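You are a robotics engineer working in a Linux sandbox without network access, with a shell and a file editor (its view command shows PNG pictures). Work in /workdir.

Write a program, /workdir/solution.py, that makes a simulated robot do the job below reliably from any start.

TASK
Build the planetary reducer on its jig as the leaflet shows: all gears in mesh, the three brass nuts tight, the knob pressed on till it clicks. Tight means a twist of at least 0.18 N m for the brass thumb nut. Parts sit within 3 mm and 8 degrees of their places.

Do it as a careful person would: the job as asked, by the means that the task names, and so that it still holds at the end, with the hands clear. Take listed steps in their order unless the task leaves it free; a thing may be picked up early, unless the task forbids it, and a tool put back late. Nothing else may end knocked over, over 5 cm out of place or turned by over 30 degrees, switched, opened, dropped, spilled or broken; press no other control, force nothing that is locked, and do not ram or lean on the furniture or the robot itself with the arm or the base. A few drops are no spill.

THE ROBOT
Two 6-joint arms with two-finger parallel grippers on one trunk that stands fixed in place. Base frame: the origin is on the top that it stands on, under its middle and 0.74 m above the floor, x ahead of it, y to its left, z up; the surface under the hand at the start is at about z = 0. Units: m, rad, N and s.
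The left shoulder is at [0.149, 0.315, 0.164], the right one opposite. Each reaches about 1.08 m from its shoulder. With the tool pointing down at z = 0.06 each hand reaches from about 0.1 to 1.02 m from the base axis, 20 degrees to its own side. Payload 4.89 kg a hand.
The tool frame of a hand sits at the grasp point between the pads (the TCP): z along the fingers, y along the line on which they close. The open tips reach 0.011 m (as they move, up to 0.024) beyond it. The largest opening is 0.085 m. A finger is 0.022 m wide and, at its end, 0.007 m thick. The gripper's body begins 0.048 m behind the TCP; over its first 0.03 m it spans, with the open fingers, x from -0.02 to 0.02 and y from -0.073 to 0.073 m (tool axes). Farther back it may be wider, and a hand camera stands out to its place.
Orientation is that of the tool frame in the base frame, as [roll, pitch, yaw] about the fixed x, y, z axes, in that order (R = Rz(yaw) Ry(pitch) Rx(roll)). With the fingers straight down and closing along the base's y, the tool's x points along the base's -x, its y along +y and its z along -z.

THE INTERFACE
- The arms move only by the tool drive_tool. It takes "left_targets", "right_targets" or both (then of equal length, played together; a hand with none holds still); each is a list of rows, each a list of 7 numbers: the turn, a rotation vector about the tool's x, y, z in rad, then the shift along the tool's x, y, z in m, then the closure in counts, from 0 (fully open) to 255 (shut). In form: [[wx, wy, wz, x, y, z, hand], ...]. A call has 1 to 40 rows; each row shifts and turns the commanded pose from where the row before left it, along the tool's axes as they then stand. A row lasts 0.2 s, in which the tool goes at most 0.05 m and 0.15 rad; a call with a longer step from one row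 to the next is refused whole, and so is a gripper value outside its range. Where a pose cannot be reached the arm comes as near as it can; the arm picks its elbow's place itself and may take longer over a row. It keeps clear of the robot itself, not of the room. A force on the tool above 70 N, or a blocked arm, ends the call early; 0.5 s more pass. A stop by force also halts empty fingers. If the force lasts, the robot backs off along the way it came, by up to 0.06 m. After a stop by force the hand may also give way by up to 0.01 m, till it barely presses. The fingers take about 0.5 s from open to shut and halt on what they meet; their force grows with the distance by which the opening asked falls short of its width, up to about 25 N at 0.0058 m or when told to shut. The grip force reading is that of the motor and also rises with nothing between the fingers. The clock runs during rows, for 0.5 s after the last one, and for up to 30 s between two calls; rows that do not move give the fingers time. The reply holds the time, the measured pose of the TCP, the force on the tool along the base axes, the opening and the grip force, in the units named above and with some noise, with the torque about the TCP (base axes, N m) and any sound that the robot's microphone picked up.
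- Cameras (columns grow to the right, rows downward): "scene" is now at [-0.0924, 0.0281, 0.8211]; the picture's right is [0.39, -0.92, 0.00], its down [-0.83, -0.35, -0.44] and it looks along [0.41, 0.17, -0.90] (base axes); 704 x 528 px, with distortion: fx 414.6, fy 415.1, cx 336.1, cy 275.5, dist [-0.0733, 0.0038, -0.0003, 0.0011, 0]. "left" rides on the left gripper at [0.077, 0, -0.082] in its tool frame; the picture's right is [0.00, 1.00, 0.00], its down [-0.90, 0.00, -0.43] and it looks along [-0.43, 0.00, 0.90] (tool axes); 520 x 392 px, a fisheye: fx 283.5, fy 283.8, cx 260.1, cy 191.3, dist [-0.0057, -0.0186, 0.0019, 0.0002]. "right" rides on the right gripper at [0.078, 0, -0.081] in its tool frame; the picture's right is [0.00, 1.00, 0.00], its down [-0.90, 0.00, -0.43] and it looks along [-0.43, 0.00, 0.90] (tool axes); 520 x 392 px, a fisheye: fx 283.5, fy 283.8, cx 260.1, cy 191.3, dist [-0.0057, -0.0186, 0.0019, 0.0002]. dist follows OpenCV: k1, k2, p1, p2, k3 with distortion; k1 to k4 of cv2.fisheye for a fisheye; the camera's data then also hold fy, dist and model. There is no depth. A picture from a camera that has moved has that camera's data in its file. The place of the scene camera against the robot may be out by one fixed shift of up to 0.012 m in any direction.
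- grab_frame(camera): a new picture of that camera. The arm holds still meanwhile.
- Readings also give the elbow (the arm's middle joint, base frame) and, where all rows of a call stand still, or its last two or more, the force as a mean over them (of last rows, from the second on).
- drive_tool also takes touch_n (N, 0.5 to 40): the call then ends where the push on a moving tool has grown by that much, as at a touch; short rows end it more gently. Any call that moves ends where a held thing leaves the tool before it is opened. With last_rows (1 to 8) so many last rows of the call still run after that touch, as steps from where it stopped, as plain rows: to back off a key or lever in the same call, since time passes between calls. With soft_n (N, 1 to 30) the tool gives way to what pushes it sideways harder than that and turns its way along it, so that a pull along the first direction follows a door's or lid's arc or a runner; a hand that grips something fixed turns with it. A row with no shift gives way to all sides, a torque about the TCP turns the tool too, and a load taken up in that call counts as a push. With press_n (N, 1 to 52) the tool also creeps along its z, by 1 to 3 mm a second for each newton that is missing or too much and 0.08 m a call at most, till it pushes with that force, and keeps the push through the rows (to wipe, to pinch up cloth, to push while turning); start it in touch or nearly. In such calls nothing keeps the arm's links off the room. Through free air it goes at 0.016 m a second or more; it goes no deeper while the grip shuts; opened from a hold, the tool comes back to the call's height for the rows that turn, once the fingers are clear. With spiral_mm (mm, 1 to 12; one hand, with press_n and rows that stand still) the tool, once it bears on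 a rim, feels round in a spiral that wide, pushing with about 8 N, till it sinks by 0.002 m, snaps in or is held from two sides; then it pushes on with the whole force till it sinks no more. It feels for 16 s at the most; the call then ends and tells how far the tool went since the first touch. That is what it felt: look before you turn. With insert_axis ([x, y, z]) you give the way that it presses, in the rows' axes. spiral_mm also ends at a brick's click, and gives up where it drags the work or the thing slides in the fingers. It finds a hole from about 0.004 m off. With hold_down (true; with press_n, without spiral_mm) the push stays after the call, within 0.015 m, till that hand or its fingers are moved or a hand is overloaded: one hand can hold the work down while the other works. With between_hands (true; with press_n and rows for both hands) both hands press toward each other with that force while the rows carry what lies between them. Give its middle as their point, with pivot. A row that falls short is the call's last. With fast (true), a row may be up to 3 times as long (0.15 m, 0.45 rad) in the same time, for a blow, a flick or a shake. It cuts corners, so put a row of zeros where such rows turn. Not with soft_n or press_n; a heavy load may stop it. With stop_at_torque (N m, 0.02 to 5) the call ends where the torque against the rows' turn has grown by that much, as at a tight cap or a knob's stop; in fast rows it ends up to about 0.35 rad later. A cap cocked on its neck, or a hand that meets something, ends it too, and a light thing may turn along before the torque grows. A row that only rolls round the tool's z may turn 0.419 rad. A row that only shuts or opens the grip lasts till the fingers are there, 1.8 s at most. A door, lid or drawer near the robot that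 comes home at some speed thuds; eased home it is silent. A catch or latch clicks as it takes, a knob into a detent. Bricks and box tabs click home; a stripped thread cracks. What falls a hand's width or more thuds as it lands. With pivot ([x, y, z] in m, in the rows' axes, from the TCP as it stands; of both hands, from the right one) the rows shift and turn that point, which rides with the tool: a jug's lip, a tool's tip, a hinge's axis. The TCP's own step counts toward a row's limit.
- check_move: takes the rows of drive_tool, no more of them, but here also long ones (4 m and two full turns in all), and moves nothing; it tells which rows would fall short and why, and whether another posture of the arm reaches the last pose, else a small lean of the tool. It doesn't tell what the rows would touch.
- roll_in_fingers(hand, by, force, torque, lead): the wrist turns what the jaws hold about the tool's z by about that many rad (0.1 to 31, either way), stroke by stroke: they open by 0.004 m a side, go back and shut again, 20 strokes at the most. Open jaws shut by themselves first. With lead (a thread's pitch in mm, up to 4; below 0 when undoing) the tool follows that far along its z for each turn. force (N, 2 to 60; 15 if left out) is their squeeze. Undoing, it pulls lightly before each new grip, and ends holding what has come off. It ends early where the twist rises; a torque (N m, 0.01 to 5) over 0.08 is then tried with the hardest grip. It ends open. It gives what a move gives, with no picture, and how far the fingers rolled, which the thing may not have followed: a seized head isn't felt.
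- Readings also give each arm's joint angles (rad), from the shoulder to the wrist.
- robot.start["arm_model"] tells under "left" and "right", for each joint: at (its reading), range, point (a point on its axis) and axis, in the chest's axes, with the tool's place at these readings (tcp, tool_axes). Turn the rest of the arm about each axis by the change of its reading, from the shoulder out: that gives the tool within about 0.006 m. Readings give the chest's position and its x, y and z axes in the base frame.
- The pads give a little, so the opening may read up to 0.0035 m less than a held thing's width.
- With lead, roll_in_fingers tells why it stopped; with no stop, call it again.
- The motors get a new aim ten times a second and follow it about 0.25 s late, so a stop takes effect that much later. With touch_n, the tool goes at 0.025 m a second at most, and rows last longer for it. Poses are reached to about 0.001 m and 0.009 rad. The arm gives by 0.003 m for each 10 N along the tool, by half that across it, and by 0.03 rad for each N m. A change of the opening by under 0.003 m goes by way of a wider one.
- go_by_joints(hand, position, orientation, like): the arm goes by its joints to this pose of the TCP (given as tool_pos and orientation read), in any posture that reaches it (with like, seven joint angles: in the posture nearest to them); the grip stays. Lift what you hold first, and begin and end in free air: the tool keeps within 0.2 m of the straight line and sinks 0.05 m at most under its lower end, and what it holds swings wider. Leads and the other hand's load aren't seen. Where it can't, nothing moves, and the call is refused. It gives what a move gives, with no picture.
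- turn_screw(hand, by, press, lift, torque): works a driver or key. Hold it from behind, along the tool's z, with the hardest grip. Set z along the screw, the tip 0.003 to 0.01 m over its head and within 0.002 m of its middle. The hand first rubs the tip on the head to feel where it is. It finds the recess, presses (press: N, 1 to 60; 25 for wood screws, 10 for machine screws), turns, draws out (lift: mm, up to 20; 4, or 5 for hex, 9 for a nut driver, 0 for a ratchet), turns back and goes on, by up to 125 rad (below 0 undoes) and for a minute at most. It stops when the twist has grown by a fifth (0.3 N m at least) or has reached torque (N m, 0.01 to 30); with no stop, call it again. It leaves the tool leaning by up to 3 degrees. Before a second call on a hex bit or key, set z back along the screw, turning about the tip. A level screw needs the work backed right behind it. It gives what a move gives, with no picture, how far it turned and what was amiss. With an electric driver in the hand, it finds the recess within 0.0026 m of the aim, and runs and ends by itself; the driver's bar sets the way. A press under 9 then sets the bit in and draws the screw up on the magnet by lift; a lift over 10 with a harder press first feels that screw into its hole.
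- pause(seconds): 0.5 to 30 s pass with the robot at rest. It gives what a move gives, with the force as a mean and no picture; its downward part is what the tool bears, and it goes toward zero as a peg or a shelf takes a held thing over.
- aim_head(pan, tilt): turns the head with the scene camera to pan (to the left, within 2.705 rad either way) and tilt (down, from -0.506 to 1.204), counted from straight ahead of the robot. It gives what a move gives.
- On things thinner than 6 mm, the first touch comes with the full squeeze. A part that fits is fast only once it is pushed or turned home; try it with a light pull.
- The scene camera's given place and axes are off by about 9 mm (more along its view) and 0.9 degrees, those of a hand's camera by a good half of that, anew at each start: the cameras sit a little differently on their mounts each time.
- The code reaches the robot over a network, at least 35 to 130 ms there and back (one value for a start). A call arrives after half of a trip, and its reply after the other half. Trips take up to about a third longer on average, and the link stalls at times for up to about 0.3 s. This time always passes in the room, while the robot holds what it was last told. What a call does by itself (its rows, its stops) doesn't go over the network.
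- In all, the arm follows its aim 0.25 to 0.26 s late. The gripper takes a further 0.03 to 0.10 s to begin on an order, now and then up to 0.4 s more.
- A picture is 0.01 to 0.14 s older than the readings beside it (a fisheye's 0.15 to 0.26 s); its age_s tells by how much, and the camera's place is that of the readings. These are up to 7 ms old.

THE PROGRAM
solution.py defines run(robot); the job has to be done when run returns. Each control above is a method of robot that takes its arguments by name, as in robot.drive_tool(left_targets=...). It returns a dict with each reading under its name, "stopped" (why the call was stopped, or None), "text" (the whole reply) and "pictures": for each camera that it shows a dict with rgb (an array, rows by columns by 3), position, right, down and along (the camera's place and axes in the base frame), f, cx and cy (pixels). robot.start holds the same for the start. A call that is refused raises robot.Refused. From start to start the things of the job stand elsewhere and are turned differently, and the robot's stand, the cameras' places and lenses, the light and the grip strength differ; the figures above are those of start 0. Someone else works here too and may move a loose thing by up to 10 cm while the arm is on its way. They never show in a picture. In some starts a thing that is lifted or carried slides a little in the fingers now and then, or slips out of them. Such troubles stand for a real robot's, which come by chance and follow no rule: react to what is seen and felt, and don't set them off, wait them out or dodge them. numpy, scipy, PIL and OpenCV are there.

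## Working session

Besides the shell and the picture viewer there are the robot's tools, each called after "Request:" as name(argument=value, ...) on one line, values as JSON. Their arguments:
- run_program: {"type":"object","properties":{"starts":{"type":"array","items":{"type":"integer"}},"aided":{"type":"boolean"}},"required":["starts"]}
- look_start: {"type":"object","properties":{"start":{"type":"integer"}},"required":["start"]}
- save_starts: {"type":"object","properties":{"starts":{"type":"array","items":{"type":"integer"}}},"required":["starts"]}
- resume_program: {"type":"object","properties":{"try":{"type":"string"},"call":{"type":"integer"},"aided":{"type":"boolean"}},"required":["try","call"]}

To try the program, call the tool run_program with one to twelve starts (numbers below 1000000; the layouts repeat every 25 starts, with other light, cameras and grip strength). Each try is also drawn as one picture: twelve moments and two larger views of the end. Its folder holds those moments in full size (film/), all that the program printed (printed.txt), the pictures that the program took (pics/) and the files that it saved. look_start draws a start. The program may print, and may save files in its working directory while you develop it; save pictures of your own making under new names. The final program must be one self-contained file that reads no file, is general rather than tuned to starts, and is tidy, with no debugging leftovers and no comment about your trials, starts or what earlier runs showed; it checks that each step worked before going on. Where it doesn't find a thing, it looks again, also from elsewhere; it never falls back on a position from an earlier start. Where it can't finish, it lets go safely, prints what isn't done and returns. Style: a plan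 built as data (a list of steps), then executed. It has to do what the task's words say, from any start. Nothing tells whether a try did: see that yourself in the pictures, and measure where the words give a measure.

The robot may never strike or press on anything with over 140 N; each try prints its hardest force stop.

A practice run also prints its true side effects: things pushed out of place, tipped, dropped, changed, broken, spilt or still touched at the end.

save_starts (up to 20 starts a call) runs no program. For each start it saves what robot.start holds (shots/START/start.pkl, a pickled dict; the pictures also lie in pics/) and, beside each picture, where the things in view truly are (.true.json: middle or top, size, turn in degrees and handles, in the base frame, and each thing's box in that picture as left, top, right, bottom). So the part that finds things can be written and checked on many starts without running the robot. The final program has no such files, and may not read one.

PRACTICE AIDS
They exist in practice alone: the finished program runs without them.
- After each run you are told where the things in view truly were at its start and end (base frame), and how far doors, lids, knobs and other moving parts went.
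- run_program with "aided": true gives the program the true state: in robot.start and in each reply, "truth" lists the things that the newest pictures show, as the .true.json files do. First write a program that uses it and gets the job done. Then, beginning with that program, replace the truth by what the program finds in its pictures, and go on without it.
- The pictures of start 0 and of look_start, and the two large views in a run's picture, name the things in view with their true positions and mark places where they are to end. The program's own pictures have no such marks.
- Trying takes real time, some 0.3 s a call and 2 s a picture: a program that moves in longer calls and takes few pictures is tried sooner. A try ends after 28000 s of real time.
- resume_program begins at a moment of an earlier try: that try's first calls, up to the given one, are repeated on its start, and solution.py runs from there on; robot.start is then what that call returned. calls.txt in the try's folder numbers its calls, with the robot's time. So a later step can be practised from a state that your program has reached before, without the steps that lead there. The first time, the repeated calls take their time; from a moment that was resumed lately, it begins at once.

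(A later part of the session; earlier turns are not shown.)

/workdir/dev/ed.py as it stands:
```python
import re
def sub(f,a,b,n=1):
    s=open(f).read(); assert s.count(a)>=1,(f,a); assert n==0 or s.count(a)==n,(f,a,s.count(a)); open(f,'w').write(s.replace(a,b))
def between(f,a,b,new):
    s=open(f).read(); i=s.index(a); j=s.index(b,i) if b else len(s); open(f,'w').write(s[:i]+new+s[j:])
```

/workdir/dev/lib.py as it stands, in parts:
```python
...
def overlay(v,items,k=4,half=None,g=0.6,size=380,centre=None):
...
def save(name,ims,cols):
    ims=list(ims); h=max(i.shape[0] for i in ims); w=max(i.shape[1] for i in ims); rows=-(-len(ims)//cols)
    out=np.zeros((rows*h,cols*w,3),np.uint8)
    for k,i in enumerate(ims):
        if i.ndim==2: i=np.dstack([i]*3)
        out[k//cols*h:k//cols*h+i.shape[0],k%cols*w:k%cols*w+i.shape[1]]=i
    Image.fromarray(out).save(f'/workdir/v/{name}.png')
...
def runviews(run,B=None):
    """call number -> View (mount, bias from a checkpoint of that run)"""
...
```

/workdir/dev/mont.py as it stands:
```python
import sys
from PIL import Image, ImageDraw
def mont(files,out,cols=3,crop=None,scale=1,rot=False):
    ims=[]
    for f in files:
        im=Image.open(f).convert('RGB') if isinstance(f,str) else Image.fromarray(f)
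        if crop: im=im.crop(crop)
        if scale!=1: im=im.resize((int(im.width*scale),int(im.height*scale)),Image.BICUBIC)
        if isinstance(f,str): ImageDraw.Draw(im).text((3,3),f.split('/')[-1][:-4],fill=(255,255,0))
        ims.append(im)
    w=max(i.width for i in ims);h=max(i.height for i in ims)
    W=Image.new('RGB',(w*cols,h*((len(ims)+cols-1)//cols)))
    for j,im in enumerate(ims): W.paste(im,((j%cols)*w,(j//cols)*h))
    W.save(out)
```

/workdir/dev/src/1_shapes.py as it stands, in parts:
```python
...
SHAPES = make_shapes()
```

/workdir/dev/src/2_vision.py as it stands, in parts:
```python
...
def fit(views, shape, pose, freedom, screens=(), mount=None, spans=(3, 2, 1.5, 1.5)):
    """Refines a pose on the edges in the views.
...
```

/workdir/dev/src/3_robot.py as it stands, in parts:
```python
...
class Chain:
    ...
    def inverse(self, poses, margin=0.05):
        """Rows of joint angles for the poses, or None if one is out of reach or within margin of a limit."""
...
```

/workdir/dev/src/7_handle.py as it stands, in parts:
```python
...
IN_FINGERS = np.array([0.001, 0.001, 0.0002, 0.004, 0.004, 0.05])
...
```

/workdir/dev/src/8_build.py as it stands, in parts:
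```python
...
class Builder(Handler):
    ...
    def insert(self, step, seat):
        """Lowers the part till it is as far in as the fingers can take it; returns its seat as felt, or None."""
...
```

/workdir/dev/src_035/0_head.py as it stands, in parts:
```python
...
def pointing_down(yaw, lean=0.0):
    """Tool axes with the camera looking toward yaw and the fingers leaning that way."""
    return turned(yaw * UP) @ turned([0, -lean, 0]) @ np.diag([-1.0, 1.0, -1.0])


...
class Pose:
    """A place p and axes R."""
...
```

```bash
cd /workdir; cat dev/src/1_shapes.py; cat dev/lib.py
```

```text
# ---------------------------------------------------------------- the kit

STUD_RADIUS, PIN_RADIUS = 0.052, 0.024
STUD_TOP, JIG_TOP = 0.085, 0.014
MAT = 0.002  # the bench's mat hides this much of what stands on it
JIG_MIDDLE, JIG_HALF = np.array([0.0039, 0.0]), np.array([0.066, 0.068])
THIRDS = np.arange(3) * TAU / 3
TOOTH, RING_TOOTH = TAU / 12, TAU / 36
BLOCK_TOP, BLOCK_RADIUS = 0.030, 0.052  # the wooden block in whose hole the output carrier may stand
IN_BLOCK = 0.009  # the height of the carrier's shaft end then
CHAMFER = 0.0013  # a gear's teeth reach their full length this far above its underside


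def resampled(polygon, spacing=0.0008):
    closed = np.vstack([polygon, polygon[:1]])
    run = np.concatenate([[0], np.cumsum(norm(np.diff(closed, axis=0)))])
    at = np.linspace(0, run[-1], int(run[-1] / spacing), endpoint=False)
    return np.stack([np.interp(at, run, closed[:, i]) for i in (0, 1)], -1)


def circle(radius, centre=(0, 0)):
    return np.asarray(centre)[:2] + radius * heading(np.linspace(0, TAU, 180, endpoint=False))[:, :2]


def toothed(count, flank):
    """Outline with a tooth along x; flank lists (radius, half width) from root to tip."""
    side = [(r, half / r) for r, half in flank]
    tooth = [(r, -a) for r, a in side] + side[::-1]
    return np.array([r * heading(a + k * TAU / count)[:2] for k in range(count) for r, a in tooth])


def rounded_plate(middle, half, radius):
    corners = middle + np.array([[1, 1], [-1, 1], [-1, -1], [1, -1]]) * (half - radius)
    return np.vstack([circle(radius, corner)[45 * k:45 * k + 45] for k, corner in enumerate(corners)])


def eared():
    """The round outline with three ears, one along x, that housing, rings and cover share."""
    end = [STUD_RADIUS, 0] + 0.008 * heading(np.linspace(-1.38, 1.38, 25))[:, :2]
    third = np.vstack([end, 0.044 * heading(np.linspace(0.225, TAU / 3 - 0.225, 60))[:, :2]])
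    return np.vstack([third @ turned(a * UP)[:2, :2].T for a in THIRDS])


class Shape:
    """A solid of upright prisms (bottom, top, outline, holes) and the edges it shows.

    posts are round prisms (centre, radius, bottom, top).
    period is the turn after which the solid looks the same; 0 for a round one.
    """
    CELL = 0.00025

    def __init__(self, prisms, posts=(), period=0.0):
        prisms = list(prisms) + [(z0, z1, circle(r, c), []) for c, r, z0, z1 in posts]
        self.period, self.drums = period, []
        self.height = max(prism[1] for prism in prisms)
        self.radius = max(norm(prism[2]).max() for prism in prisms)
        self.middle = int(self.radius / self.CELL) + 4
        size = (2 * self.middle + 1,) * 2
        self.floor, self.roof = np.full(size, np.inf), np.full(size, -np.inf)
        rims = []
        for z0, z1, outline, holes in prisms:
            radii = norm(outline - outline.mean(0))
            if np.ptp(radii) < 1e-6:
                self.drums.append((np.append(outline.mean(0), 0), radii[0], z0, z1))
            contours = [outline] + [hole[::-1] for hole in holes]
            cells = [np.round((c / self.CELL + self.middle) * 16).astype(np.int32) for c in contours]
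            inside = cv2.fillPoly(np.zeros(size, np.uint8), cells, 1, shift=4) > 0
            self.floor[inside] = np.minimum(self.floor[inside], z0)
            self.roof[inside] = np.maximum(self.roof[inside], z1)
            for contour in contours:
                points = resampled(contour, 0.0006 + self.radius / 80)
                along = np.roll(points, -1, 0) - np.roll(points, 1, 0)
                along /= norm(along)[:, None]
                for z, other in ((z1, z0), (z0, z1)):
                    rims.append(np.column_stack([points, np.full(len(points), z), along,
                                                 np.full(len(points), other - z)]))
        rims = np.vstack(rims)
        beside = rims[:, :3] + np.column_stack([0.0006 * rims[:, 4], -0.0006 * rims[:, 3], 0.01 * rims[:, 5]])
        floor, roof = self.column(beside)
        self.rims = rims[(beside[:, 2] < floor) | (beside[:, 2] > roof)]

    def underside(self, axes):
        """The height of its lowest point over its origin, when it lies with these axes."""
        return (self.rims[:, :3] @ axes[2]).min()

    def top_near(self, point):
        """The highest rim that shut fingertips meet over this point."""
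        return self.rims[norm(self.rims[:, :2] - point[:2]) < 0.016, 2].max()

    def column(self, points):
        """The solid's lowest and highest level at these points (here and below in its own frame)."""
        cells = np.clip(np.round(points[..., :2] / self.CELL).astype(int) + self.middle, 0, 2 * self.middle)
        return self.floor[cells[..., 1], cells[..., 0]], self.roof[cells[..., 1], cells[..., 0]]

    def gaps(self, points):
        """How far the points are from the solid."""
        walls, z = self.rims[self.rims[:, 5] < 0][::2], points[..., 2]
        aside = norm(points[..., None, :2] - walls[:, :2])
        beyond = np.abs(z[..., None] - walls[:, 2] - walls[:, 5] / 2) + walls[:, 5] / 2
        floor, roof = self.column(points)
        return np.minimum(np.hypot(aside, np.maximum(beyond, 0)).min(-1), np.maximum(z - roof, floor - z))

    def covers(self, points, eye):
        """Which points the solid hides from the eye."""
        rays = (eye - points) / norm(eye - points)[:, None]
        depth = np.where(rays[:, 2] > 0, self.height - points[:, 2], points[:, 2])
        reach = np.clip(depth / (np.abs(rays[:, 2]) + 1e-6), 0, 2 * self.radius + self.height)
        shares = np.linspace(0.01, 1, 12 + int(self.height / 0.003))[:, None, None]
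        way = points + shares * rays * reach[:, None]
        floor, roof = self.column(way)
        return ((floor + 1e-5 < way[..., 2]) & (way[..., 2] < roof - 1e-5)).any(0)

    def edges(self, eye):
        """Points and directions of the edges seen from the eye, and which are outlines."""
        points, wall = self.rims[:, :3], self.rims[:, 5]
        along = np.column_stack([self.rims[:, 3:5], np.zeros(len(wall))])
        outward = np.cross(along, UP)
        rays = eye - points
        wall_seen = (outward * rays).sum(1) * np.abs(wall) / (rays * rays).sum(1)
        outline = (wall_seen < 0) == (wall * rays[:, 2] < 0)
        keep = outline | (wall_seen > 0.014)
        found = [(points[keep], along[keep], outward[keep], outline[keep])]
        for centre, radius, z0, z1 in self.drums:
            across = np.cross(eye - centre, UP)
            across /= norm(across) + 1e-9
            axis = centre + np.arange(z0 + 0.001, z1 - 0.001, 0.001)[:, None] * UP
            ones = np.ones((len(axis), 1))
            found += [(axis + radius * out, ones * UP, ones * out, ones[:, 0] > 0) for out in (across, -across)]
        points, along, outward, outline = (np.concatenate(column) for column in zip(*found))
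        seen = ~self.covers(points + 0.0004 * outward, eye)
        return points[seen], along[seen], outline[seen]


def make_shapes():
    centre = np.zeros(3)
    studs, pins = STUD_RADIUS * heading(THIRDS), PIN_RADIUS * heading(THIRDS)
    ear_holes = [circle(0.0033, stud) for stud in studs]
    teeth = toothed(12, [(0.0099, 0.00185), (0.0116, 0.00155), (0.0133, 0.0008)])
    gaps = toothed(36, [(0.0345, 0.00223), (0.038, 0.00076)]) @ turned(RING_TOOTH / 2 * UP)[:2, :2]

    def carrier(disc, below):
        top = disc + 0.0052
        posts = [(pin, 0.0039, top, top + 0.0098) for pin in pins] + [(centre, 0.0026, top, top + 0.006)]
        return Shape([(disc, top, circle(0.0292), []), (0, disc, below, [])], posts, TAU / 3)

    return {
        "jig": Shape([(0, JIG_TOP, rounded_plate(JIG_MIDDLE, JIG_HALF, 0.008), [circle(0.012)])],
                     [(stud, 0.0027, JIG_TOP, STUD_TOP) for stud in studs], TAU),
        "housing": Shape([(0, 0.017, eared(), ear_holes + [circle(0.037)]), (0, 0.005, circle(0.04), [circle(0.0104)]),
                          (0, 0.0102, circle(0.0209), [circle(0.0163)])], period=TAU / 3),
        "ring": Shape([(0, 0.019, eared(), ear_holes + [gaps])], period=TAU / 3),
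        "cover": Shape([(0, 0.008, eared(), ear_holes + [circle(0.0055)])], period=TAU / 3),
        "bearing": Shape([(0, 0.013, circle(0.016), [circle(0.0075)]),
                          (-0.00001, 0.01301, circle(0.0134), [circle(0.0101)])]),
        "planet": Shape([(CHAMFER, 0.012, teeth, [circle(0.0041)])], period=TOOTH),
        "sun": Shape([(CHAMFER, 0.012, teeth, [])],
                     [(centre, 0.005, 0.012, 0.023), (centre, 0.0039, 0.023, 0.0322)], TOOTH),
        "output carrier": carrier(0.022, circle(0.0074)),
        "middle carrier": carrier(0.0138, teeth),
        "nut": Shape([(0.0058, 0.0153, circle(0.0128), [circle(0.0031)]), (0, 0.0058, circle(0.006), [])]),
        "knob": Shape([(0.001, 0.016, circle(0.01455), [])]),
    }


SHAPES = make_shapes()
import glob,json,os,pickle,sys,time
from PIL import Image
from mont import mont
for _f in sorted(glob.glob('/workdir/dev/src/*.py')): exec(compile(open(_f).read(),_f,'exec'))
_C=np.array([[0,1,0],[-0.9036,0,-0.4284],[-0.4284,0,0.9036]])
def loadpic(path):
    p=json.load(open(path.replace('.png','.json'))); p['rgb']=np.array(Image.open(path).convert('RGB')); return p
def mkview(path,mount=np.zeros(6),width=OPEN):
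    p=loadpic(path); A=np.array([p['right'],p['down'],p['along']]); R=Rotation.from_matrix(A.T@_C).as_matrix()
    tool=Pose(np.array(p['position'])-R@CAMERA_IN_TOOL,R); b=hand_balls(width); b[:,:3]=tool.apply(b[:,:3])
    v=View(p,mount,tool,b); v.path=path; return v
def overlay(v,items,k=4,half=None,g=0.6,size=380,centre=None):
    pts=[];cols=[]
    for it in items:
        try: t=v.trace(it[0],it[1],1.5,*it[2:])
        except Trouble: continue
        pts.append(t.pixels-t.offset[:,None]*t.normals); cols+=[((0,255,255) if o else (255,0,255)) if w>0.5 and abs(d)<0.9 else (255,0,0) for w,d,o in zip(t.weight,t.offset,t.outline)]
    if not pts: return cv2.resize(v.picture['rgb'],(size,size))
    pts=np.vstack(pts); c=(pts.min(0)+pts.max(0))/2; half=half or (pts.max(0)-pts.min(0)).max()/2+10; k=size/2/half
    M=np.array([[k,0,size/2-k*c[0]],[0,k,size/2-k*c[1]]])
    im=cv2.warpAffine((255*(v.rgb/255)**g).astype(np.uint8),M,(size,size),flags=cv2.INTER_CUBIC)
    for p,col in zip(pts,cols): cv2.circle(im,tuple(np.round((p*k+M[:,2])*16).astype(int)),12,col,-1,cv2.LINE_AA,4)
    return im
def contours(views,shape,pose):
    """per (z, radius band) estimate of dr, dz"""
    rows=[]
    for v in views:
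        t=v.trace(shape,pose,3)
        e=np.array([np.argmin(norm(shape.rims[:,:3]-q)) for q in t.points]); on=norm(shape.rims[e,:3]-t.points)<1e-9
        out=np.cross(np.c_[shape.rims[e,3:5],np.zeros(len(e))],UP)
        P=pose.apply(t.points); b=v.project(P)
        jr=((v.project(P+out@pose.R.T*1e-3)-b)*t.normals).sum(1); jz=((v.project(P+pose.R[:,2]*1e-3)-b)*t.normals).sum(1)
        rows.append(np.c_[t.points[:,2],norm(t.points[:,:2]),jr,jz,t.offset,t.weight,t.outline][on])
    return np.vstack(rows)
def report(rows,bands):
    for z in np.unique(rows[:,0]):
        for a,b in zip(bands[:-1],bands[1:]):
            m=rows[(rows[:,0]==z)&(rows[:,1]>=a/1000)&(rows[:,1]<b/1000)&(rows[:,5]>0.5)]
            if len(m)>15:
                s=least_squares(lambda x:np.r_[m[:,2:4]@x-m[:,4],0.3*x],[0,0],loss='cauchy',f_scale=0.3)
                print(f'   z={z*1000:.1f} r {a}-{b}: n={len(m)} grow {s.x[0]:+.2f} dz {s.x[1]:+.2f} res {np.median(np.abs(s.fun)):.2f}')
from scipy.spatial import cKDTree
def tune(make,x0,sets,freedom=None,rounds=4,prior=2.0):
    """sets: list of [views,pose,mount or None]; x in mm"""
    freedom=ON_BENCH if freedom is None else freedom
    x=np.array(x0,float)
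    for r in range(rounds):
        S=make(*x/1000); data=[]
        for s in sets:
            s[1]=fit(s[0],S,s[1],freedom,mount=s[2]).pose
            for v in s[0]: data.append((v,s[1],v.trace(S,s[1],3 if r<2 else 1.5),s))
        def res(S2):
            out=[]
            for v,pose,t,_ in data:
                pts,px,nm,o=v.edges(S2,pose)
                base=t.pixels-t.offset[:,None]*t.normals
                d,i=cKDTree(np.c_[px,nm*3]).query(np.c_[base,t.normals*3])
                out.append(np.where(d<2,((px[i]-base)*nm[i]).sum(1)*np.sign((nm[i]*t.normals).sum(1)),0))
            return np.concatenate(out)
        Jm=np.array([(res(make(*(x+0.2*e)/1000))-res(make(*(x-0.2*e)/1000)))/0.4 for e in np.eye(len(x))]).T
        cols=[]
        for s in sets:
            for k in np.flatnonzero(np.r_[freedom,np.ones(6)*(s[2] is not None)]):
                c=[]
                for v,pose,t,s2 in data:
                    if s2 is not s: c.append(np.zeros(len(t.points))); continue
                    e=np.zeros(12); e[k]=1e-4; b=v.project(pose.apply(t.points))
                    if s[2] is not None: v.set_mount(s[2]+e[6:])
                    c.append(((v.project(Pose(pose.p+e[:3],turned(e[3:6])@pose.R).apply(t.points))-b)*t.normals).sum(1)*10)
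                    if s[2] is not None: v.set_mount(s[2])
                cols.append(np.concatenate(c))
        A=np.c_[Jm,np.array(cols).T]; y=np.concatenate([t.offset for _,_,t,_ in data]); w=np.sqrt(np.concatenate([t.weight*np.where(t.outline,1,.4) for _,_,t,_ in data]))
        s=least_squares(lambda u:np.r_[w*(A@u-y),u/prior],np.zeros(A.shape[1]),loss='cauchy',f_scale=0.4 if r>1 else 1)
        x+=s.x[:len(x)]; print(np.round(x,2),'med',np.median(np.abs(s.fun)).round(3))
    return make(*x/1000)

def loadviews(path,mounts=None):
    out=[]
    for tag,hand,pic,p,R,balls in pickle.load(open(path,'rb')):
        v=View(pic,(mounts or {}).get(hand,np.zeros(6)),Pose(p,R),balls); v.tag,v.hand=tag,hand; out.append(v)
    return out
def save(name,ims,cols):
    ims=list(ims); h=max(i.shape[0] for i in ims); w=max(i.shape[1] for i in ims); rows=-(-len(ims)//cols)
    out=np.zeros((rows*h,cols*w,3),np.uint8)
    for k,i in enumerate(ims):
        if i.ndim==2: i=np.dstack([i]*3)
        out[k//cols*h:k//cols*h+i.shape[0],k%cols*w:k%cols*w+i.shape[1]]=i
    Image.fromarray(out).save(f'/workdir/v/{name}.png')
def gam(a,g=0.6): return (255*(np.clip(a,0,255)/255)**g).astype(np.uint8)
def crop(v,P,half=0.06,size=300,g=0.55):
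    c=v.project(np.array([P]))[0]; h=half/norm(np.array(P)-v.camera.p)*v.picture['f']; k=size/2/h
    return cv2.warpAffine(gam(v.rgb,g),np.array([[k,0,size/2-k*c[0]],[0,k,size/2-k*c[1]]]),(size,size),flags=cv2.INTER_CUBIC)
NAMES={'bearing housing':'housing','ball bearing':'bearing','output carrier':'output carrier','middle carrier':'middle carrier','sun gear':'sun','reducer cover':'cover','ring gear':'ring','planet gear':'planet','input knob':'knob','brass thumb nut':'nut'}
def truth(k):
    T={}
    for f in glob.glob(f'/workdir/shots/{k}/pics/*.true.json'):
        for t in json.load(open(f))['things']:
            c=np.array(t.get('centre') or t.get('top')); T[(t['name'],tuple(np.round(c,3)))]=t
    return T
def drawmap(bench,k=1):
    im=np.where(bench.unknown[...,None],np.where(bench.tall[...,None]<0,[120,40,40],[60,60,60]),[200,220,200]).astype(np.uint8); im=np.ascontiguousarray(im[::-1,::-1]); H,W=im.shape[:2]
    if bench.jig is not None: im[(bench.jig_gap(GRID)<0)[::-1,::-1]]=(0,0,120)
    for p in bench.parts:
        r,c=((p.middle[:2]-CORNER)/CELL); c,r=int(W-1-c),int(H-1-r); col=(0,120,0) if p.merit>SURE else (255,0,255)
        cv2.circle(im,(c,r),int(p.face[2]/CELL),col,1); 
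        if p.merit>SURE: cv2.putText(im,p.kind[:3],(c-10,r+4),0,0.4,(200,0,0),1)
    return im[60:,60:]
def closeups(path='/workdir/runs/010_start7/close.pkl'):
    G={}
    for kind,p,hand,m,pic,tp,tR,balls in pickle.load(open(path,'rb')):
        v=View(pic,m,Pose(tp,tR),balls); v.hand=hand; v.mount=m; G.setdefault((kind,*np.round(p[:2],3).tolist()),[]).append(v)
    return G
def loadstate(path):
    import io,zlib,base64
    class U(pickle.Unpickler):
        def persistent_load(s,k): return None if k in('None','ROBOT') else SHAPES[k[6:]] if k.startswith('shape:') else globals()[k]
    n,obj=U(io.BytesIO(zlib.decompress(base64.b64decode(open('/workdir/runs/'+path).read().split('\n')[1])))).load()
    b=obj[0].bench; b.tall=b.signed_distance(b.tall_mask); b.update(); return obj
def note(*a): pass
def pics(run,hand='right'): return sorted(glob.glob(f'/workdir/runs/{run}/pics/*_{hand}.png'))
import re
def runviews(run,B=None):
    """call number -> View (mount, bias from a checkpoint of that run)"""
    L=open(f'/workdir/runs/{run}/log.txt').read().split('\n')
    if B is None: B=loadstate(run+'/'+os.path.basename(sorted(glob.glob(f'/workdir/runs/{run}/state_*'))[0]))[0]
    last={}; out={}; shots={'left':[],'right':[]}; step=None; kind=None
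    for i,l in enumerate(L):
        if '# STEP' in l: step=int(l.split()[2])
        m=re.search(r' p\[(.*?)\] o\[(.*?)\].* w([0-9.]+)',l)
        if m and not l.startswith(' '):
            h='left' if 'left' in l.split(' p[')[0] else 'right'
            last[h]=(Pose(np.array([float(x) for x in m.group(1).split()])/1000+getattr(B,h).bias,Rotation.from_euler('xyz',np.radians([float(x) for x in m.group(2).split()])).as_matrix()),float(m.group(3)))
        m=re.match(r'(\d+) pic (left|right)',l)
        if m: shots[m.group(2)].append((int(m.group(1)),last.get(m.group(2)),step,L[i+1]))
    class Lazy(dict):
        def __getitem__(s,n):
            h,path,(tool,w),step,nxt=dict.__getitem__(s,n); b=hand_balls(w); b[:,:3]=tool.apply(b[:,:3])
            v=View(loadpic(path),getattr(B,h).mount,tool,b); v.hand,v.width,v.step,v.next=h,w,step,nxt; return v
    out=Lazy()
    for h in shots:
        for (n,t,step,nxt),path in zip(shots[h],pics(run,h)[-len(shots[h]):] if shots[h] else []): out[n]=(h,path,t,step,nxt)
    return B,out
def at_call(run,call=None):
    """Builder with the bench of the step's checkpoint and the arms as at this call (default: first TROUBLE)"""
    L=open(f'/workdir/runs/{run}/log.txt').read().split('\n'); last={}; step=0; grip=None
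    for l in L:
        if '# STEP' in l: step=int(l.split()[2])
        if call is None and 'TROUBLE' in l and 'clear way' in l: break
        m=re.search(r' p\[(.*?)\] o\[(.*?)\].* w([0-9.]+)',l)
        if m and not l.startswith(' '):
            if call is not None and int(l.split()[0])>call: break
            last['left' if 'left' in l.split(' p[')[0] else 'right']=m
    B=loadstate(f'{run}/state_{step}.b64')[0]
    for h,m in last.items():
        a=getattr(B,h); a.at=a.aim=Pose(np.array([float(x) for x in m.group(1).split()])/1000+a.bias,Rotation.from_euler('xyz',np.radians([float(x) for x in m.group(2).split()])).as_matrix())
        a.width=float(m.group(3)); q=a.chain.inverse([a.at],margin=0); a.q=q if q is not None else a.q
    return B,step
def upgrade(B):
    if not hasattr(B.bench,'stack'): B.bench.stack=B.__dict__.pop('stack'); B.bench.sought=None; B.astray=None; B.failed=[]; B.bench.__dict__.pop('stack_top',None)
    B.__dict__.setdefault('tumbled',set())
    return B
_ls=loadstate
def loadstate(path):
    o=_ls(path); upgrade(o[0]); return o
```

```bash
cd /workdir; cat dev/src/2_vision.py; cat > dev/e30.py <<'E'
from lib import *
B,V=runviews('037_start38')
S=SHAPES['cover']; ims=[]
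held=Pose(np.array([-0.056,0,0.025]),pointing_down(0,0).T)
for n in (516,518,578,580,585,604):
    v=V[n]
    best=None
    for yaw in (0,np.pi):
        h=Pose(np.array([0.056,0,0.025]),pointing_down(yaw,0)).inverse()
        if h.p[0]<0: best=h
    P=v.tool@best
    f=fit([v],S,P,IN_FINGERS)
    print(n,f.support,((v.tool.inverse()@f.pose).p-best.p)*1000)
    ims.append(overlay(v,[(S,f.pose)],size=520))
save('a',ims,3)
E
dev/py e30.py
```

```text
# ---------------------------------------------------------------- pictures

def in_sight(eye, points, balls, margin=0.0):
    """Which points no ball hides from the eye; margin widens the balls by that angle."""
    rays, centres = points - eye, balls[:, :3] - eye
    length = norm(rays)[:, None]
    ahead = np.clip(rays @ centres.T / length, 0, None)
    miss = (centres * centres).sum(1) - ahead ** 2 - (balls[:, 3] + margin * ahead) ** 2
    return ~((miss < 0) & (ahead < length) & (norm(centres) > 0.06)).any(1)


class View:
    """A hand camera's picture.  mount corrects the camera's given place (shift, turn)."""

    def __init__(self, picture, mount, tool, balls):
        self.picture, self.tool, self.balls = picture, tool, balls
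        self.rgb = picture["rgb"].astype(np.float32)
        self.tone = cv2.GaussianBlur(np.sqrt(self.rgb + 6), (0, 0), 0.6)
        axes = np.array([picture["right"], picture["down"], picture["along"]], float).T
        self.given = Pose(np.array(picture["position"], float), Rotation.from_matrix(axes).as_matrix())
        self.set_mount(mount)

    def set_mount(self, mount):
        self.camera = self.given @ Pose(mount[:3], turned(mount[3:]))

    def project(self, points):
        local = (points - self.camera.p) @ self.camera.R
        off_axis = norm(local[..., :2]) + 1e-12
        angle = np.arctan2(off_axis, local[..., 2])
        bent = angle * np.polyval([*self.picture["dist"][::-1], 1], np.minimum(angle, 1.3) ** 2)
        focal = np.array([self.picture["f"], self.picture["fy"]])
        return local[..., :2] * (bent / off_axis)[..., None] * focal + [self.picture["cx"], self.picture["cy"]]

    def shows(self, points, margin=0.0):
        """Which points lie within the picture and are not behind the robot."""
        pixels = self.project(points)
        size = np.array(self.rgb.shape[1::-1])
        seen = (((pixels > 4) & (pixels < size - 5)).all(-1)
                & (norm(pixels - size / 2) < 0.54 * size[0]))
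        seen[seen] = in_sight(self.camera.p, points[seen], self.balls, margin)
        return seen

    def sample(self, image, pixels):
        pixels = pixels.astype(np.float32)
        return cv2.remap(image, pixels[..., 0], pixels[..., 1], cv2.INTER_LINEAR)

    def contrast(self, pixels, normals):
        """How sharply the colour changes across an edge at these pixels."""
        return norm(self.sample(self.tone, pixels + 0.75 * normals)
                    - self.sample(self.tone, pixels - 0.75 * normals))

    def edges(self, shape, pose, screens=()):
        """The shape's visible edge points (own frame), their pixels, normals and outline flags.

        screens are (shape, pose) pairs that may stand in the way.
        """
        points, along, outline = shape.edges(pose.inverse().apply(self.camera.p))
        points += np.maximum(MAT - pose.apply(points)[:, 2:], 0) * pose.R[2]
        placed = pose.apply(points)
        seen = self.shows(placed)
        for screen, at in screens:
            into = at.inverse()
            seen &= ~screen.covers(into.apply(placed), into.apply(self.camera.p))
        pixels = self.project(placed[seen])
        ahead = self.project(pose.apply(points[seen] + 0.0002 * along[seen])) - pixels
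        normals = ahead[:, ::-1] * [1, -1] / (norm(ahead)[:, None] + 1e-12)
        return points[seen], pixels, normals, outline[seen]

    def trace(self, shape, pose, span, screens=()):
        """For each visible edge point, the sharpest edge within span pixels and its weight."""
        points, pixels, normals, outline = self.edges(shape, pose, screens)
        if len(points) < 12:
            raise Trouble("the part is hidden from the camera")
        offsets = np.arange(-span - 0.5, span + 0.51, 0.5)
        sharp = self.contrast(pixels[:, None] + offsets[:, None] * normals[:, None], normals[:, None])
        before, peak, after = sharp[:, :-2], sharp[:, 1:-1], sharp[:, 2:]
        merit = np.where((peak >= before) & (peak > after), peak, 0) * np.exp(-(offsets[1:-1] / span) ** 2)
        best = np.arange(len(points)), merit.argmax(1)
        bend = np.minimum(before[best] - 2 * peak[best] + after[best], -1e-6)
        offset = offsets[1:-1][best[1]] + np.clip(0.25 * (before[best] - after[best]) / bend, -0.25, 0.25)
        weight = np.clip((peak[best] - FAINT_EDGE) / FAINT_EDGE, 0, 1) * (merit[best] > 0)
        return Trace(points, pixels + offset[:, None] * normals, normals, offset, weight, outline)


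FAINT_EDGE = 0.2
Trace = namedtuple("Trace", "points pixels normals offset weight outline")
Fit = namedtuple("Fit", "pose support")


def spins(shape, pose, turn=None):
    """The pose turned about the shape's own axis, in small steps up to turn either way."""
    turn = shape.period / 2 if turn is None else turn
    count = 1 + 2 * int(np.ceil(turn * shape.radius / 0.0013))
    return [pose @ Pose.level(0, 0, 0, angle) for angle in np.linspace(-turn, turn, count)]


def search(view, shape, trials, span, screens=()):
    """The trial pose and level shift within span that put the shape's outline on edges."""
    step = 1.3 * norm(trials[0].p - view.camera.p) / view.picture["f"]
    grid = np.arange(-np.ceil(span / step), np.ceil(span / step) + 1) * step
    shifts = np.array([(x, y, 0) for x in grid for y in grid])
    best, best_score = trials[0], -1
    for trial in trials:
        points, _, normals, outline = view.edges(shape, trial, screens)
        pick = np.flatnonzero(outline)[::1 + outline.sum() // 150]
        if len(pick) < 12:
            continue
        sharp = view.contrast(view.project(trial.apply(points[pick]) + shifts[:, None]), normals[pick])
        scores = (sharp / (sharp + 4 * FAINT_EDGE)).mean(1)
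        if scores.max() > best_score:
            best, best_score = trial.shifted(shifts[scores.argmax()]), scores.max()
    return best


def fit(views, shape, pose, freedom, screens=(), mount=None, spans=(3, 2, 1.5, 1.5)):
    """Refines a pose on the edges in the views.

    freedom is how far it is likely off: three shifts and three turns, in the base's axes.
    With mount, that camera correction is refined too, in place.
    """
    scale = np.concatenate([freedom, np.zeros(6) if mount is None else [0.01] * 3 + [0.015] * 3])
    free = scale > 0
    first_mount = None if mount is None else mount.copy()

    def settle(values):
        change = np.zeros(12)
        change[free] = values * scale[free]
        if mount is not None:
            mount[:] = first_mount + change[6:]
            for view in views:
                view.set_mount(mount)
        return Pose(pose.p + change[:3], turned(change[3:6]) @ pose.R)

    def misses(values):
        placed = settle(values)
        gaps = [((view.project(placed.apply(t.points)) - t.pixels) * t.normals).sum(1)
                for view, t in zip(views, traces)]
        gaps = np.concatenate(gaps)
        return np.concatenate([trust * np.sign(gaps) * np.sqrt(np.log1p((gaps / 0.5) ** 2)), values])

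    values = np.zeros(free.sum())
    for span in spans:
        placed = settle(values)
        traces = [view.trace(shape, placed, span, screens) for view in views]
        trust = 0.5 * np.sqrt(np.concatenate([t.weight * np.where(t.outline, 1, 0.4) for t in traces]))
        values = least_squares(misses, values, max_nfev=10, ftol=1e-4).x
    placed = settle(values)
    return Fit(placed, min(support(view, shape, placed, screens) for view in views))


def likeliest(fits):
    return max(fits, key=lambda fit: fit.support)


def support(view, shape, pose, screens=()):
    """The share of the shape's outline that the picture bears out."""
    trace = view.trace(shape, pose, 1.5, screens)
    return np.mean((trace.weight * (np.abs(trace.offset) < 0.9))[trace.outline])


ON_BENCH = np.array([0.003, 0.003, 0, 0, 0, 0.1])
TOPPLED = np.array([0.003, 0.003, 0.0005, 0.05, 0.05, 0.1])
# The tilts, in degrees, at which a kind comes to rest when it falls over.
RESTS = {"output carrier": (43,), "middle carrier": (40,), "nut": (40,)}


def resting(shape, middle, axes):
    """The pose of a shape that lies on the bench with these axes and its middle over a place."""
    return Pose(middle - axes[:, 2] * shape.height / 2, axes).at_height(-shape.underside(axes))


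def recognise(view, kind, middle, span, screens):
    """The best fit of a kind that stands or lies on the bench, or stands in the block, within span of a place."""
    shape, fits = SHAPES[kind], []
    try:
        for z in (0, IN_BLOCK) if kind == "output carrier" else (0,):
            start = search(view, shape, spins(shape, Pose.level(*middle[:2], z)), span, screens)
            fits.append(fit([view], shape, start, ON_BENCH, screens))
        for tilt in np.radians(RESTS.get(kind, ()) if likeliest(fits).support < 0.8 else ()):
            trials = [resting(shape, middle, tipped(tilt, toward)) for toward in np.arange(36) * TAU / 36]
            start = search(view, shape, trials, span, screens)
            start = search(view, shape, spins(shape, start), 0.002, screens)
            fits.append(fit([view], shape, start, TOPPLED, screens, spans=(4, 3, 2, 1.5)))
    except Trouble:
        return Fit(None, 0.0)
    return likeliest(fits)


def refit(view, kind, trials, span, freedom, screens):
    """The best fit of a kind within span of one of the trial poses."""
    try:
        return fit([view], SHAPES[kind], search(view, SHAPES[kind], trials, span, screens), freedom, screens)
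    except Trouble:
        return Fit(trials[0], 0.0)


# ---------------------------------------------------------------- a part that lies anyhow

VOXEL = np.array([0.0015, 0.0015, 0.0025])
EDGE_WAYS = 6
ANYHOW = np.array([0.003, 0.003, 0.003, 0.15, 0.15, 0.15])
REVERSIBLE = ("ring", "cover", "bearing", "planet", "knob")


def edge_way(normals):
    """The numbers of the directions nearest to these normals in a picture."""
    return np.round(np.arctan2(normals[:, 1], normals[:, 0]) * EDGE_WAYS / np.pi).astype(int) % EDGE_WAYS


def strange_edges(view, things):
    """For each direction, a picture of the edges that the (shape, pose) things do not explain, spread out a little."""
    slopes = np.stack(np.gradient(view.tone, axis=(1, 0)), -1)
    sharp = np.array([1.5 * norm(slopes @ heading(way * np.pi / EDGE_WAYS)[:2]) for way in range(EDGE_WAYS)])
    edges = np.clip(sharp / FAINT_EDGE / 3, 0, 1) * (sharp > 0.9 * sharp.max(0))
    explained = np.zeros(edges.shape, np.uint8)
    for thing in things:
        _, pixels, normals, _ = view.edges(*thing, [other for other in things if other is not thing])
        columns, rows = np.round(pixels).astype(int).T
        for turn in (-1, 0, 1):
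            explained[(edge_way(normals) + turn) % EDGE_WAYS, rows, columns] = 1
    spread = cv2.getStructuringElement(cv2.MORPH_ELLIPSE, (5, 5))
    edges = [edge * (1 - 0.7 * cv2.dilate(known, spread)) for edge, known in zip(edges, explained)]
    return [(255 * cv2.GaussianBlur(cv2.dilate(edge, spread), (0, 0), 0.8)).astype(np.uint8) for edge in edges]


def attitudes(kind):
    """Axes that cover all the ways in which a kind can lie."""
    shape = SHAPES[kind]
    step = 0.25 if shape.radius < 0.025 else 0.18
    for tilt in np.arange(0, TAU / 4 + step / 2 if kind in REVERSIBLE else np.pi + step / 2, step):
        for toward in np.linspace(0, TAU, 1 + int(TAU * abs(np.sin(tilt)) / step), endpoint=False):
            for spin in (0, TOOTH / 2) if shape.period == TOOTH else (0,):
                yield tipped(tilt, toward) @ turned(spin * UP)


def buried(points, things):
    """Which points are well below the top of one of the things."""
    under = np.zeros(points.shape[:-1], bool)
    for shape, pose in things:
        local = pose.inverse().apply(points)
        under |= local[..., 2] < shape.column(local)[1] - 0.003
    return under


def vote(views, kind, low, high, things):
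    """Rough poses, the likeliest first, for a kind whose middle is in the box from low to high.

    The pictures' edges are cast into the box; each attitude's edge points then add up what they meet there.
    """
    shape = SHAPES[kind]
    middle = shape.height / 2 * UP
    size, rim = (np.ceil(span / VOXEL).astype(int) for span in (high - low, np.hypot(shape.radius, middle[2])))
    pictures = [strange_edges(view, things) for view in views]
    volumes = np.zeros((len(views), EDGE_WAYS, *(size + 2 * rim)[::-1]), np.uint8)
    for level in range(volumes.shape[2]):
        rows, columns = np.indices(volumes.shape[3:])
        points = low + (np.dstack([columns, rows, 0 * rows + level]) - rim) * VOXEL
        free = ~buried(points, things) & (points[..., 2] > -VOXEL[2])
        for view, edges, volume in zip(views, pictures, volumes):
            pixels = view.project(points)
            volume[:, level] = [free * view.sample(edge, pixels) for edge in edges]
    found, centre = [], (low + high) / 2
    for axes in attitudes(kind):
        score = np.zeros(size[::-1], np.uint16)
        for view, volume in zip(views, volumes):
            points, along, outline = shape.edges((view.camera.p - centre) @ axes + middle)
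            weights = np.cumsum(np.where(outline, 1, 0.4))
            pick = np.searchsorted(weights, np.linspace(0, weights[-1], 50, endpoint=False))
            points, along = (points[pick] - middle) @ axes.T, along[pick] @ axes.T
            ahead = view.project(centre + points + 0.0002 * along) - view.project(centre + points)
            for (x, y, z), way in zip(np.round(points / VOXEL).astype(int) + rim, edge_way(ahead[:, ::-1] * [1, -1])):
                score += volume[way, z:z + size[2], y:y + size[1], x:x + size[0]]
        place = low + VOXEL * np.unravel_index(score.argmax(), score.shape)[::-1]
        found.append(Fit(Pose(place - axes @ middle, axes), score.max()))
    return [found.pose for found in sorted(found, key=lambda found: found.support, reverse=True)]


def locate(views, kind, low, high, things):
    """The best fit, in all views at once, of a kind that lies among the things with its middle in a box."""
    shape, tried, fits = SHAPES[kind], [], [Fit(None, 0.0)]
    middle = shape.height / 2 * UP
    alike = [pose.apply(middle) for other, pose in things if other is shape]
    for pose in vote(views, kind, low, high, things):
        if len(tried) > 11 or fits[-1].support > 0.74:
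            break
        if sum(norm(pose.p - other.p) < 0.006 and pose.R[:, 2] @ other.R[:, 2] > 0.92 for other in tried) > 1:
            continue
        tried.append(pose)
        try:
            for spans in ((5, 4, 3), (3, 2, 1.5, 1.5)):
                pose = max(spins(shape, pose)[::1 + (spans[0] > 3)],
                           key=lambda pose: sum(view.trace(shape, pose, 3).weight.mean() for view in views))
                pose, backing = fit(views, shape, pose, ANYHOW, things, spans=spans)
        except Trouble:
            continue
        rims = pose.apply(shape.rims[:, :3])
        note("candidate", backing, pose.p, pose.R[:, 2], buried(rims, things).mean())  # DEV
        if (buried(rims, things).mean() < 0.15 and rims[:, 2].min() > -0.003
                and all(norm(pose.apply(middle) - other) > 0.01 for other in alike)):
            fits.append(Fit(pose, backing))
    return likeliest(fits)Traceback (most recent call last):
  File "/workdir/dev/e30.py", line 12, in <module>
    f=fit([v],S,P,IN_FINGERS)
  File "/workdir/dev/src/2_vision.py", line 146, in fit
    traces = [view.trace(shape, placed, span, screens) for view in views]
              ~~~~~~~~~~^^^^^^^^^^^^^^^^^^^^^^^^^^^^^^
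  File "/workdir/dev/src/2_vision.py", line 75, in trace
    raise Trouble("the part is hidden from the camera")
lib.Trouble: the part is hidden from the camera
```

View /workdir/v/a.png

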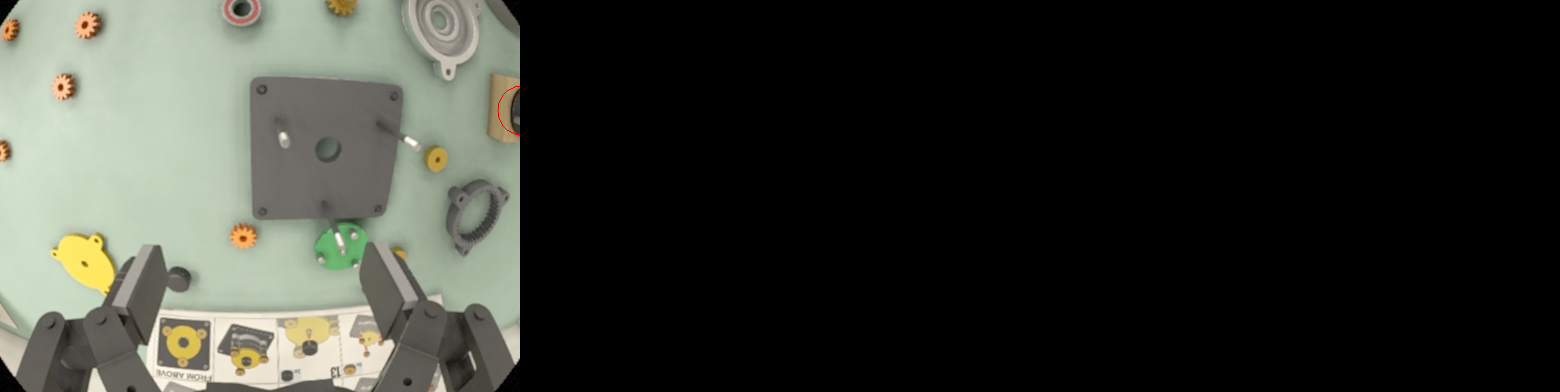

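```bash
cd /workdir; ls runs/037_start38/pics | wc -l; grep -c ' pic right' runs/037_start38/log.txt; ls runs/037_start38/pics/*_right.png | wc -l;  ls runs/037_start38/pics/ | tail -5; ls runs/037_start38; cat > dev/e30.py <<'E'
from lib import *
B,V=runviews('037_start38')
ims=[]
for n in (516,518,578,580,585,604):
    v=V[n]; print(n,v.camera.p,v.tool.p)
    ims.append(v.picture['rgb'])
save('a',ims,3)
E
dev/py e30.py
```

```text
382
168
169
982_right.png
988_right.json
988_right.png
991_right.json
991_right.png
calls.txt
film
film.png
log.txt
pics
printed.txt
solution.py
state_0.b64
state_1.b64
state_10.b64
state_11.b64
state_12.b64
state_13.b64
state_2.b64
state_3.b64
state_4.b64
state_5.b64
state_6.b64
state_7.b64
state_8.b64
state_9.b64
516 [0.23371271 0.2543955  0.22473911] [ 0.19824339 -0.14645195  0.0547    ]
518 [0.23360057 0.25570384 0.22473993] [0.26514339 0.28124805 0.1324    ]
578 [0.32049669 0.06285705 0.29409469] [0.33064339 0.20324805 0.0551    ]
580 [0.31774223 0.05262949 0.16995819] [0.26384339 0.28174805 0.1333    ]
585 [0.45451168 0.14497352 0.16776237] [0.26174339 0.27684805 0.1103    ]
604 [0.3196766  0.17863629 0.17403048] [0.26064339 0.27584805 0.1103    ]
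```

```bash
cd /workdir; python3 - <<'E'
import sys; sys.path.insert(0,'/workdir/dev')
from ed import sub
sub('dev/lib.py',"return sorted(glob.glob(f'/workdir/runs/{run}/pics/*_{hand}.png'))","return sorted(glob.glob(f'/workdir/runs/{run}/pics/*_{hand}.png'),key=lambda f:int(os.path.basename(f).split('_')[0]))")
E
cat > dev/e30.py <<'E'
from lib import *
B,V=runviews('037_start38')
S=SHAPES['cover']; ims=[]
for n in (516,518,578,580,585,604):
    v=V[n]
    for yaw in (0,np.pi):
        h=Pose(np.array([0.056,0,0.025]),pointing_down(yaw,0)).inverse()
        if h.p[0]<0: best=h
    P=v.tool@best
    f=fit([v],S,P,IN_FINGERS)
    print(n,f.support,((v.tool.inverse()@f.pose).p-best.p)*1000)
    ims.append(overlay(v,[(S,f.pose)],size=520))
save('a',ims,3)
E
dev/py e30.py
```

```text
516 0.5121866 [-1.2219238  -0.02450179  0.00329858]
518 0.46008757 [-0.45275681 -0.37061471  0.06313836]
578 0.59602535 [-0.62850596  0.60348494  0.06558455]
580 0.5540165 [0.0707936  0.35287958 0.05550108]
585 0.5319926 [0.10806092 0.53419097 0.06716131]
604 0.50866497 [0.64033317 0.92629046 0.06694338]
```

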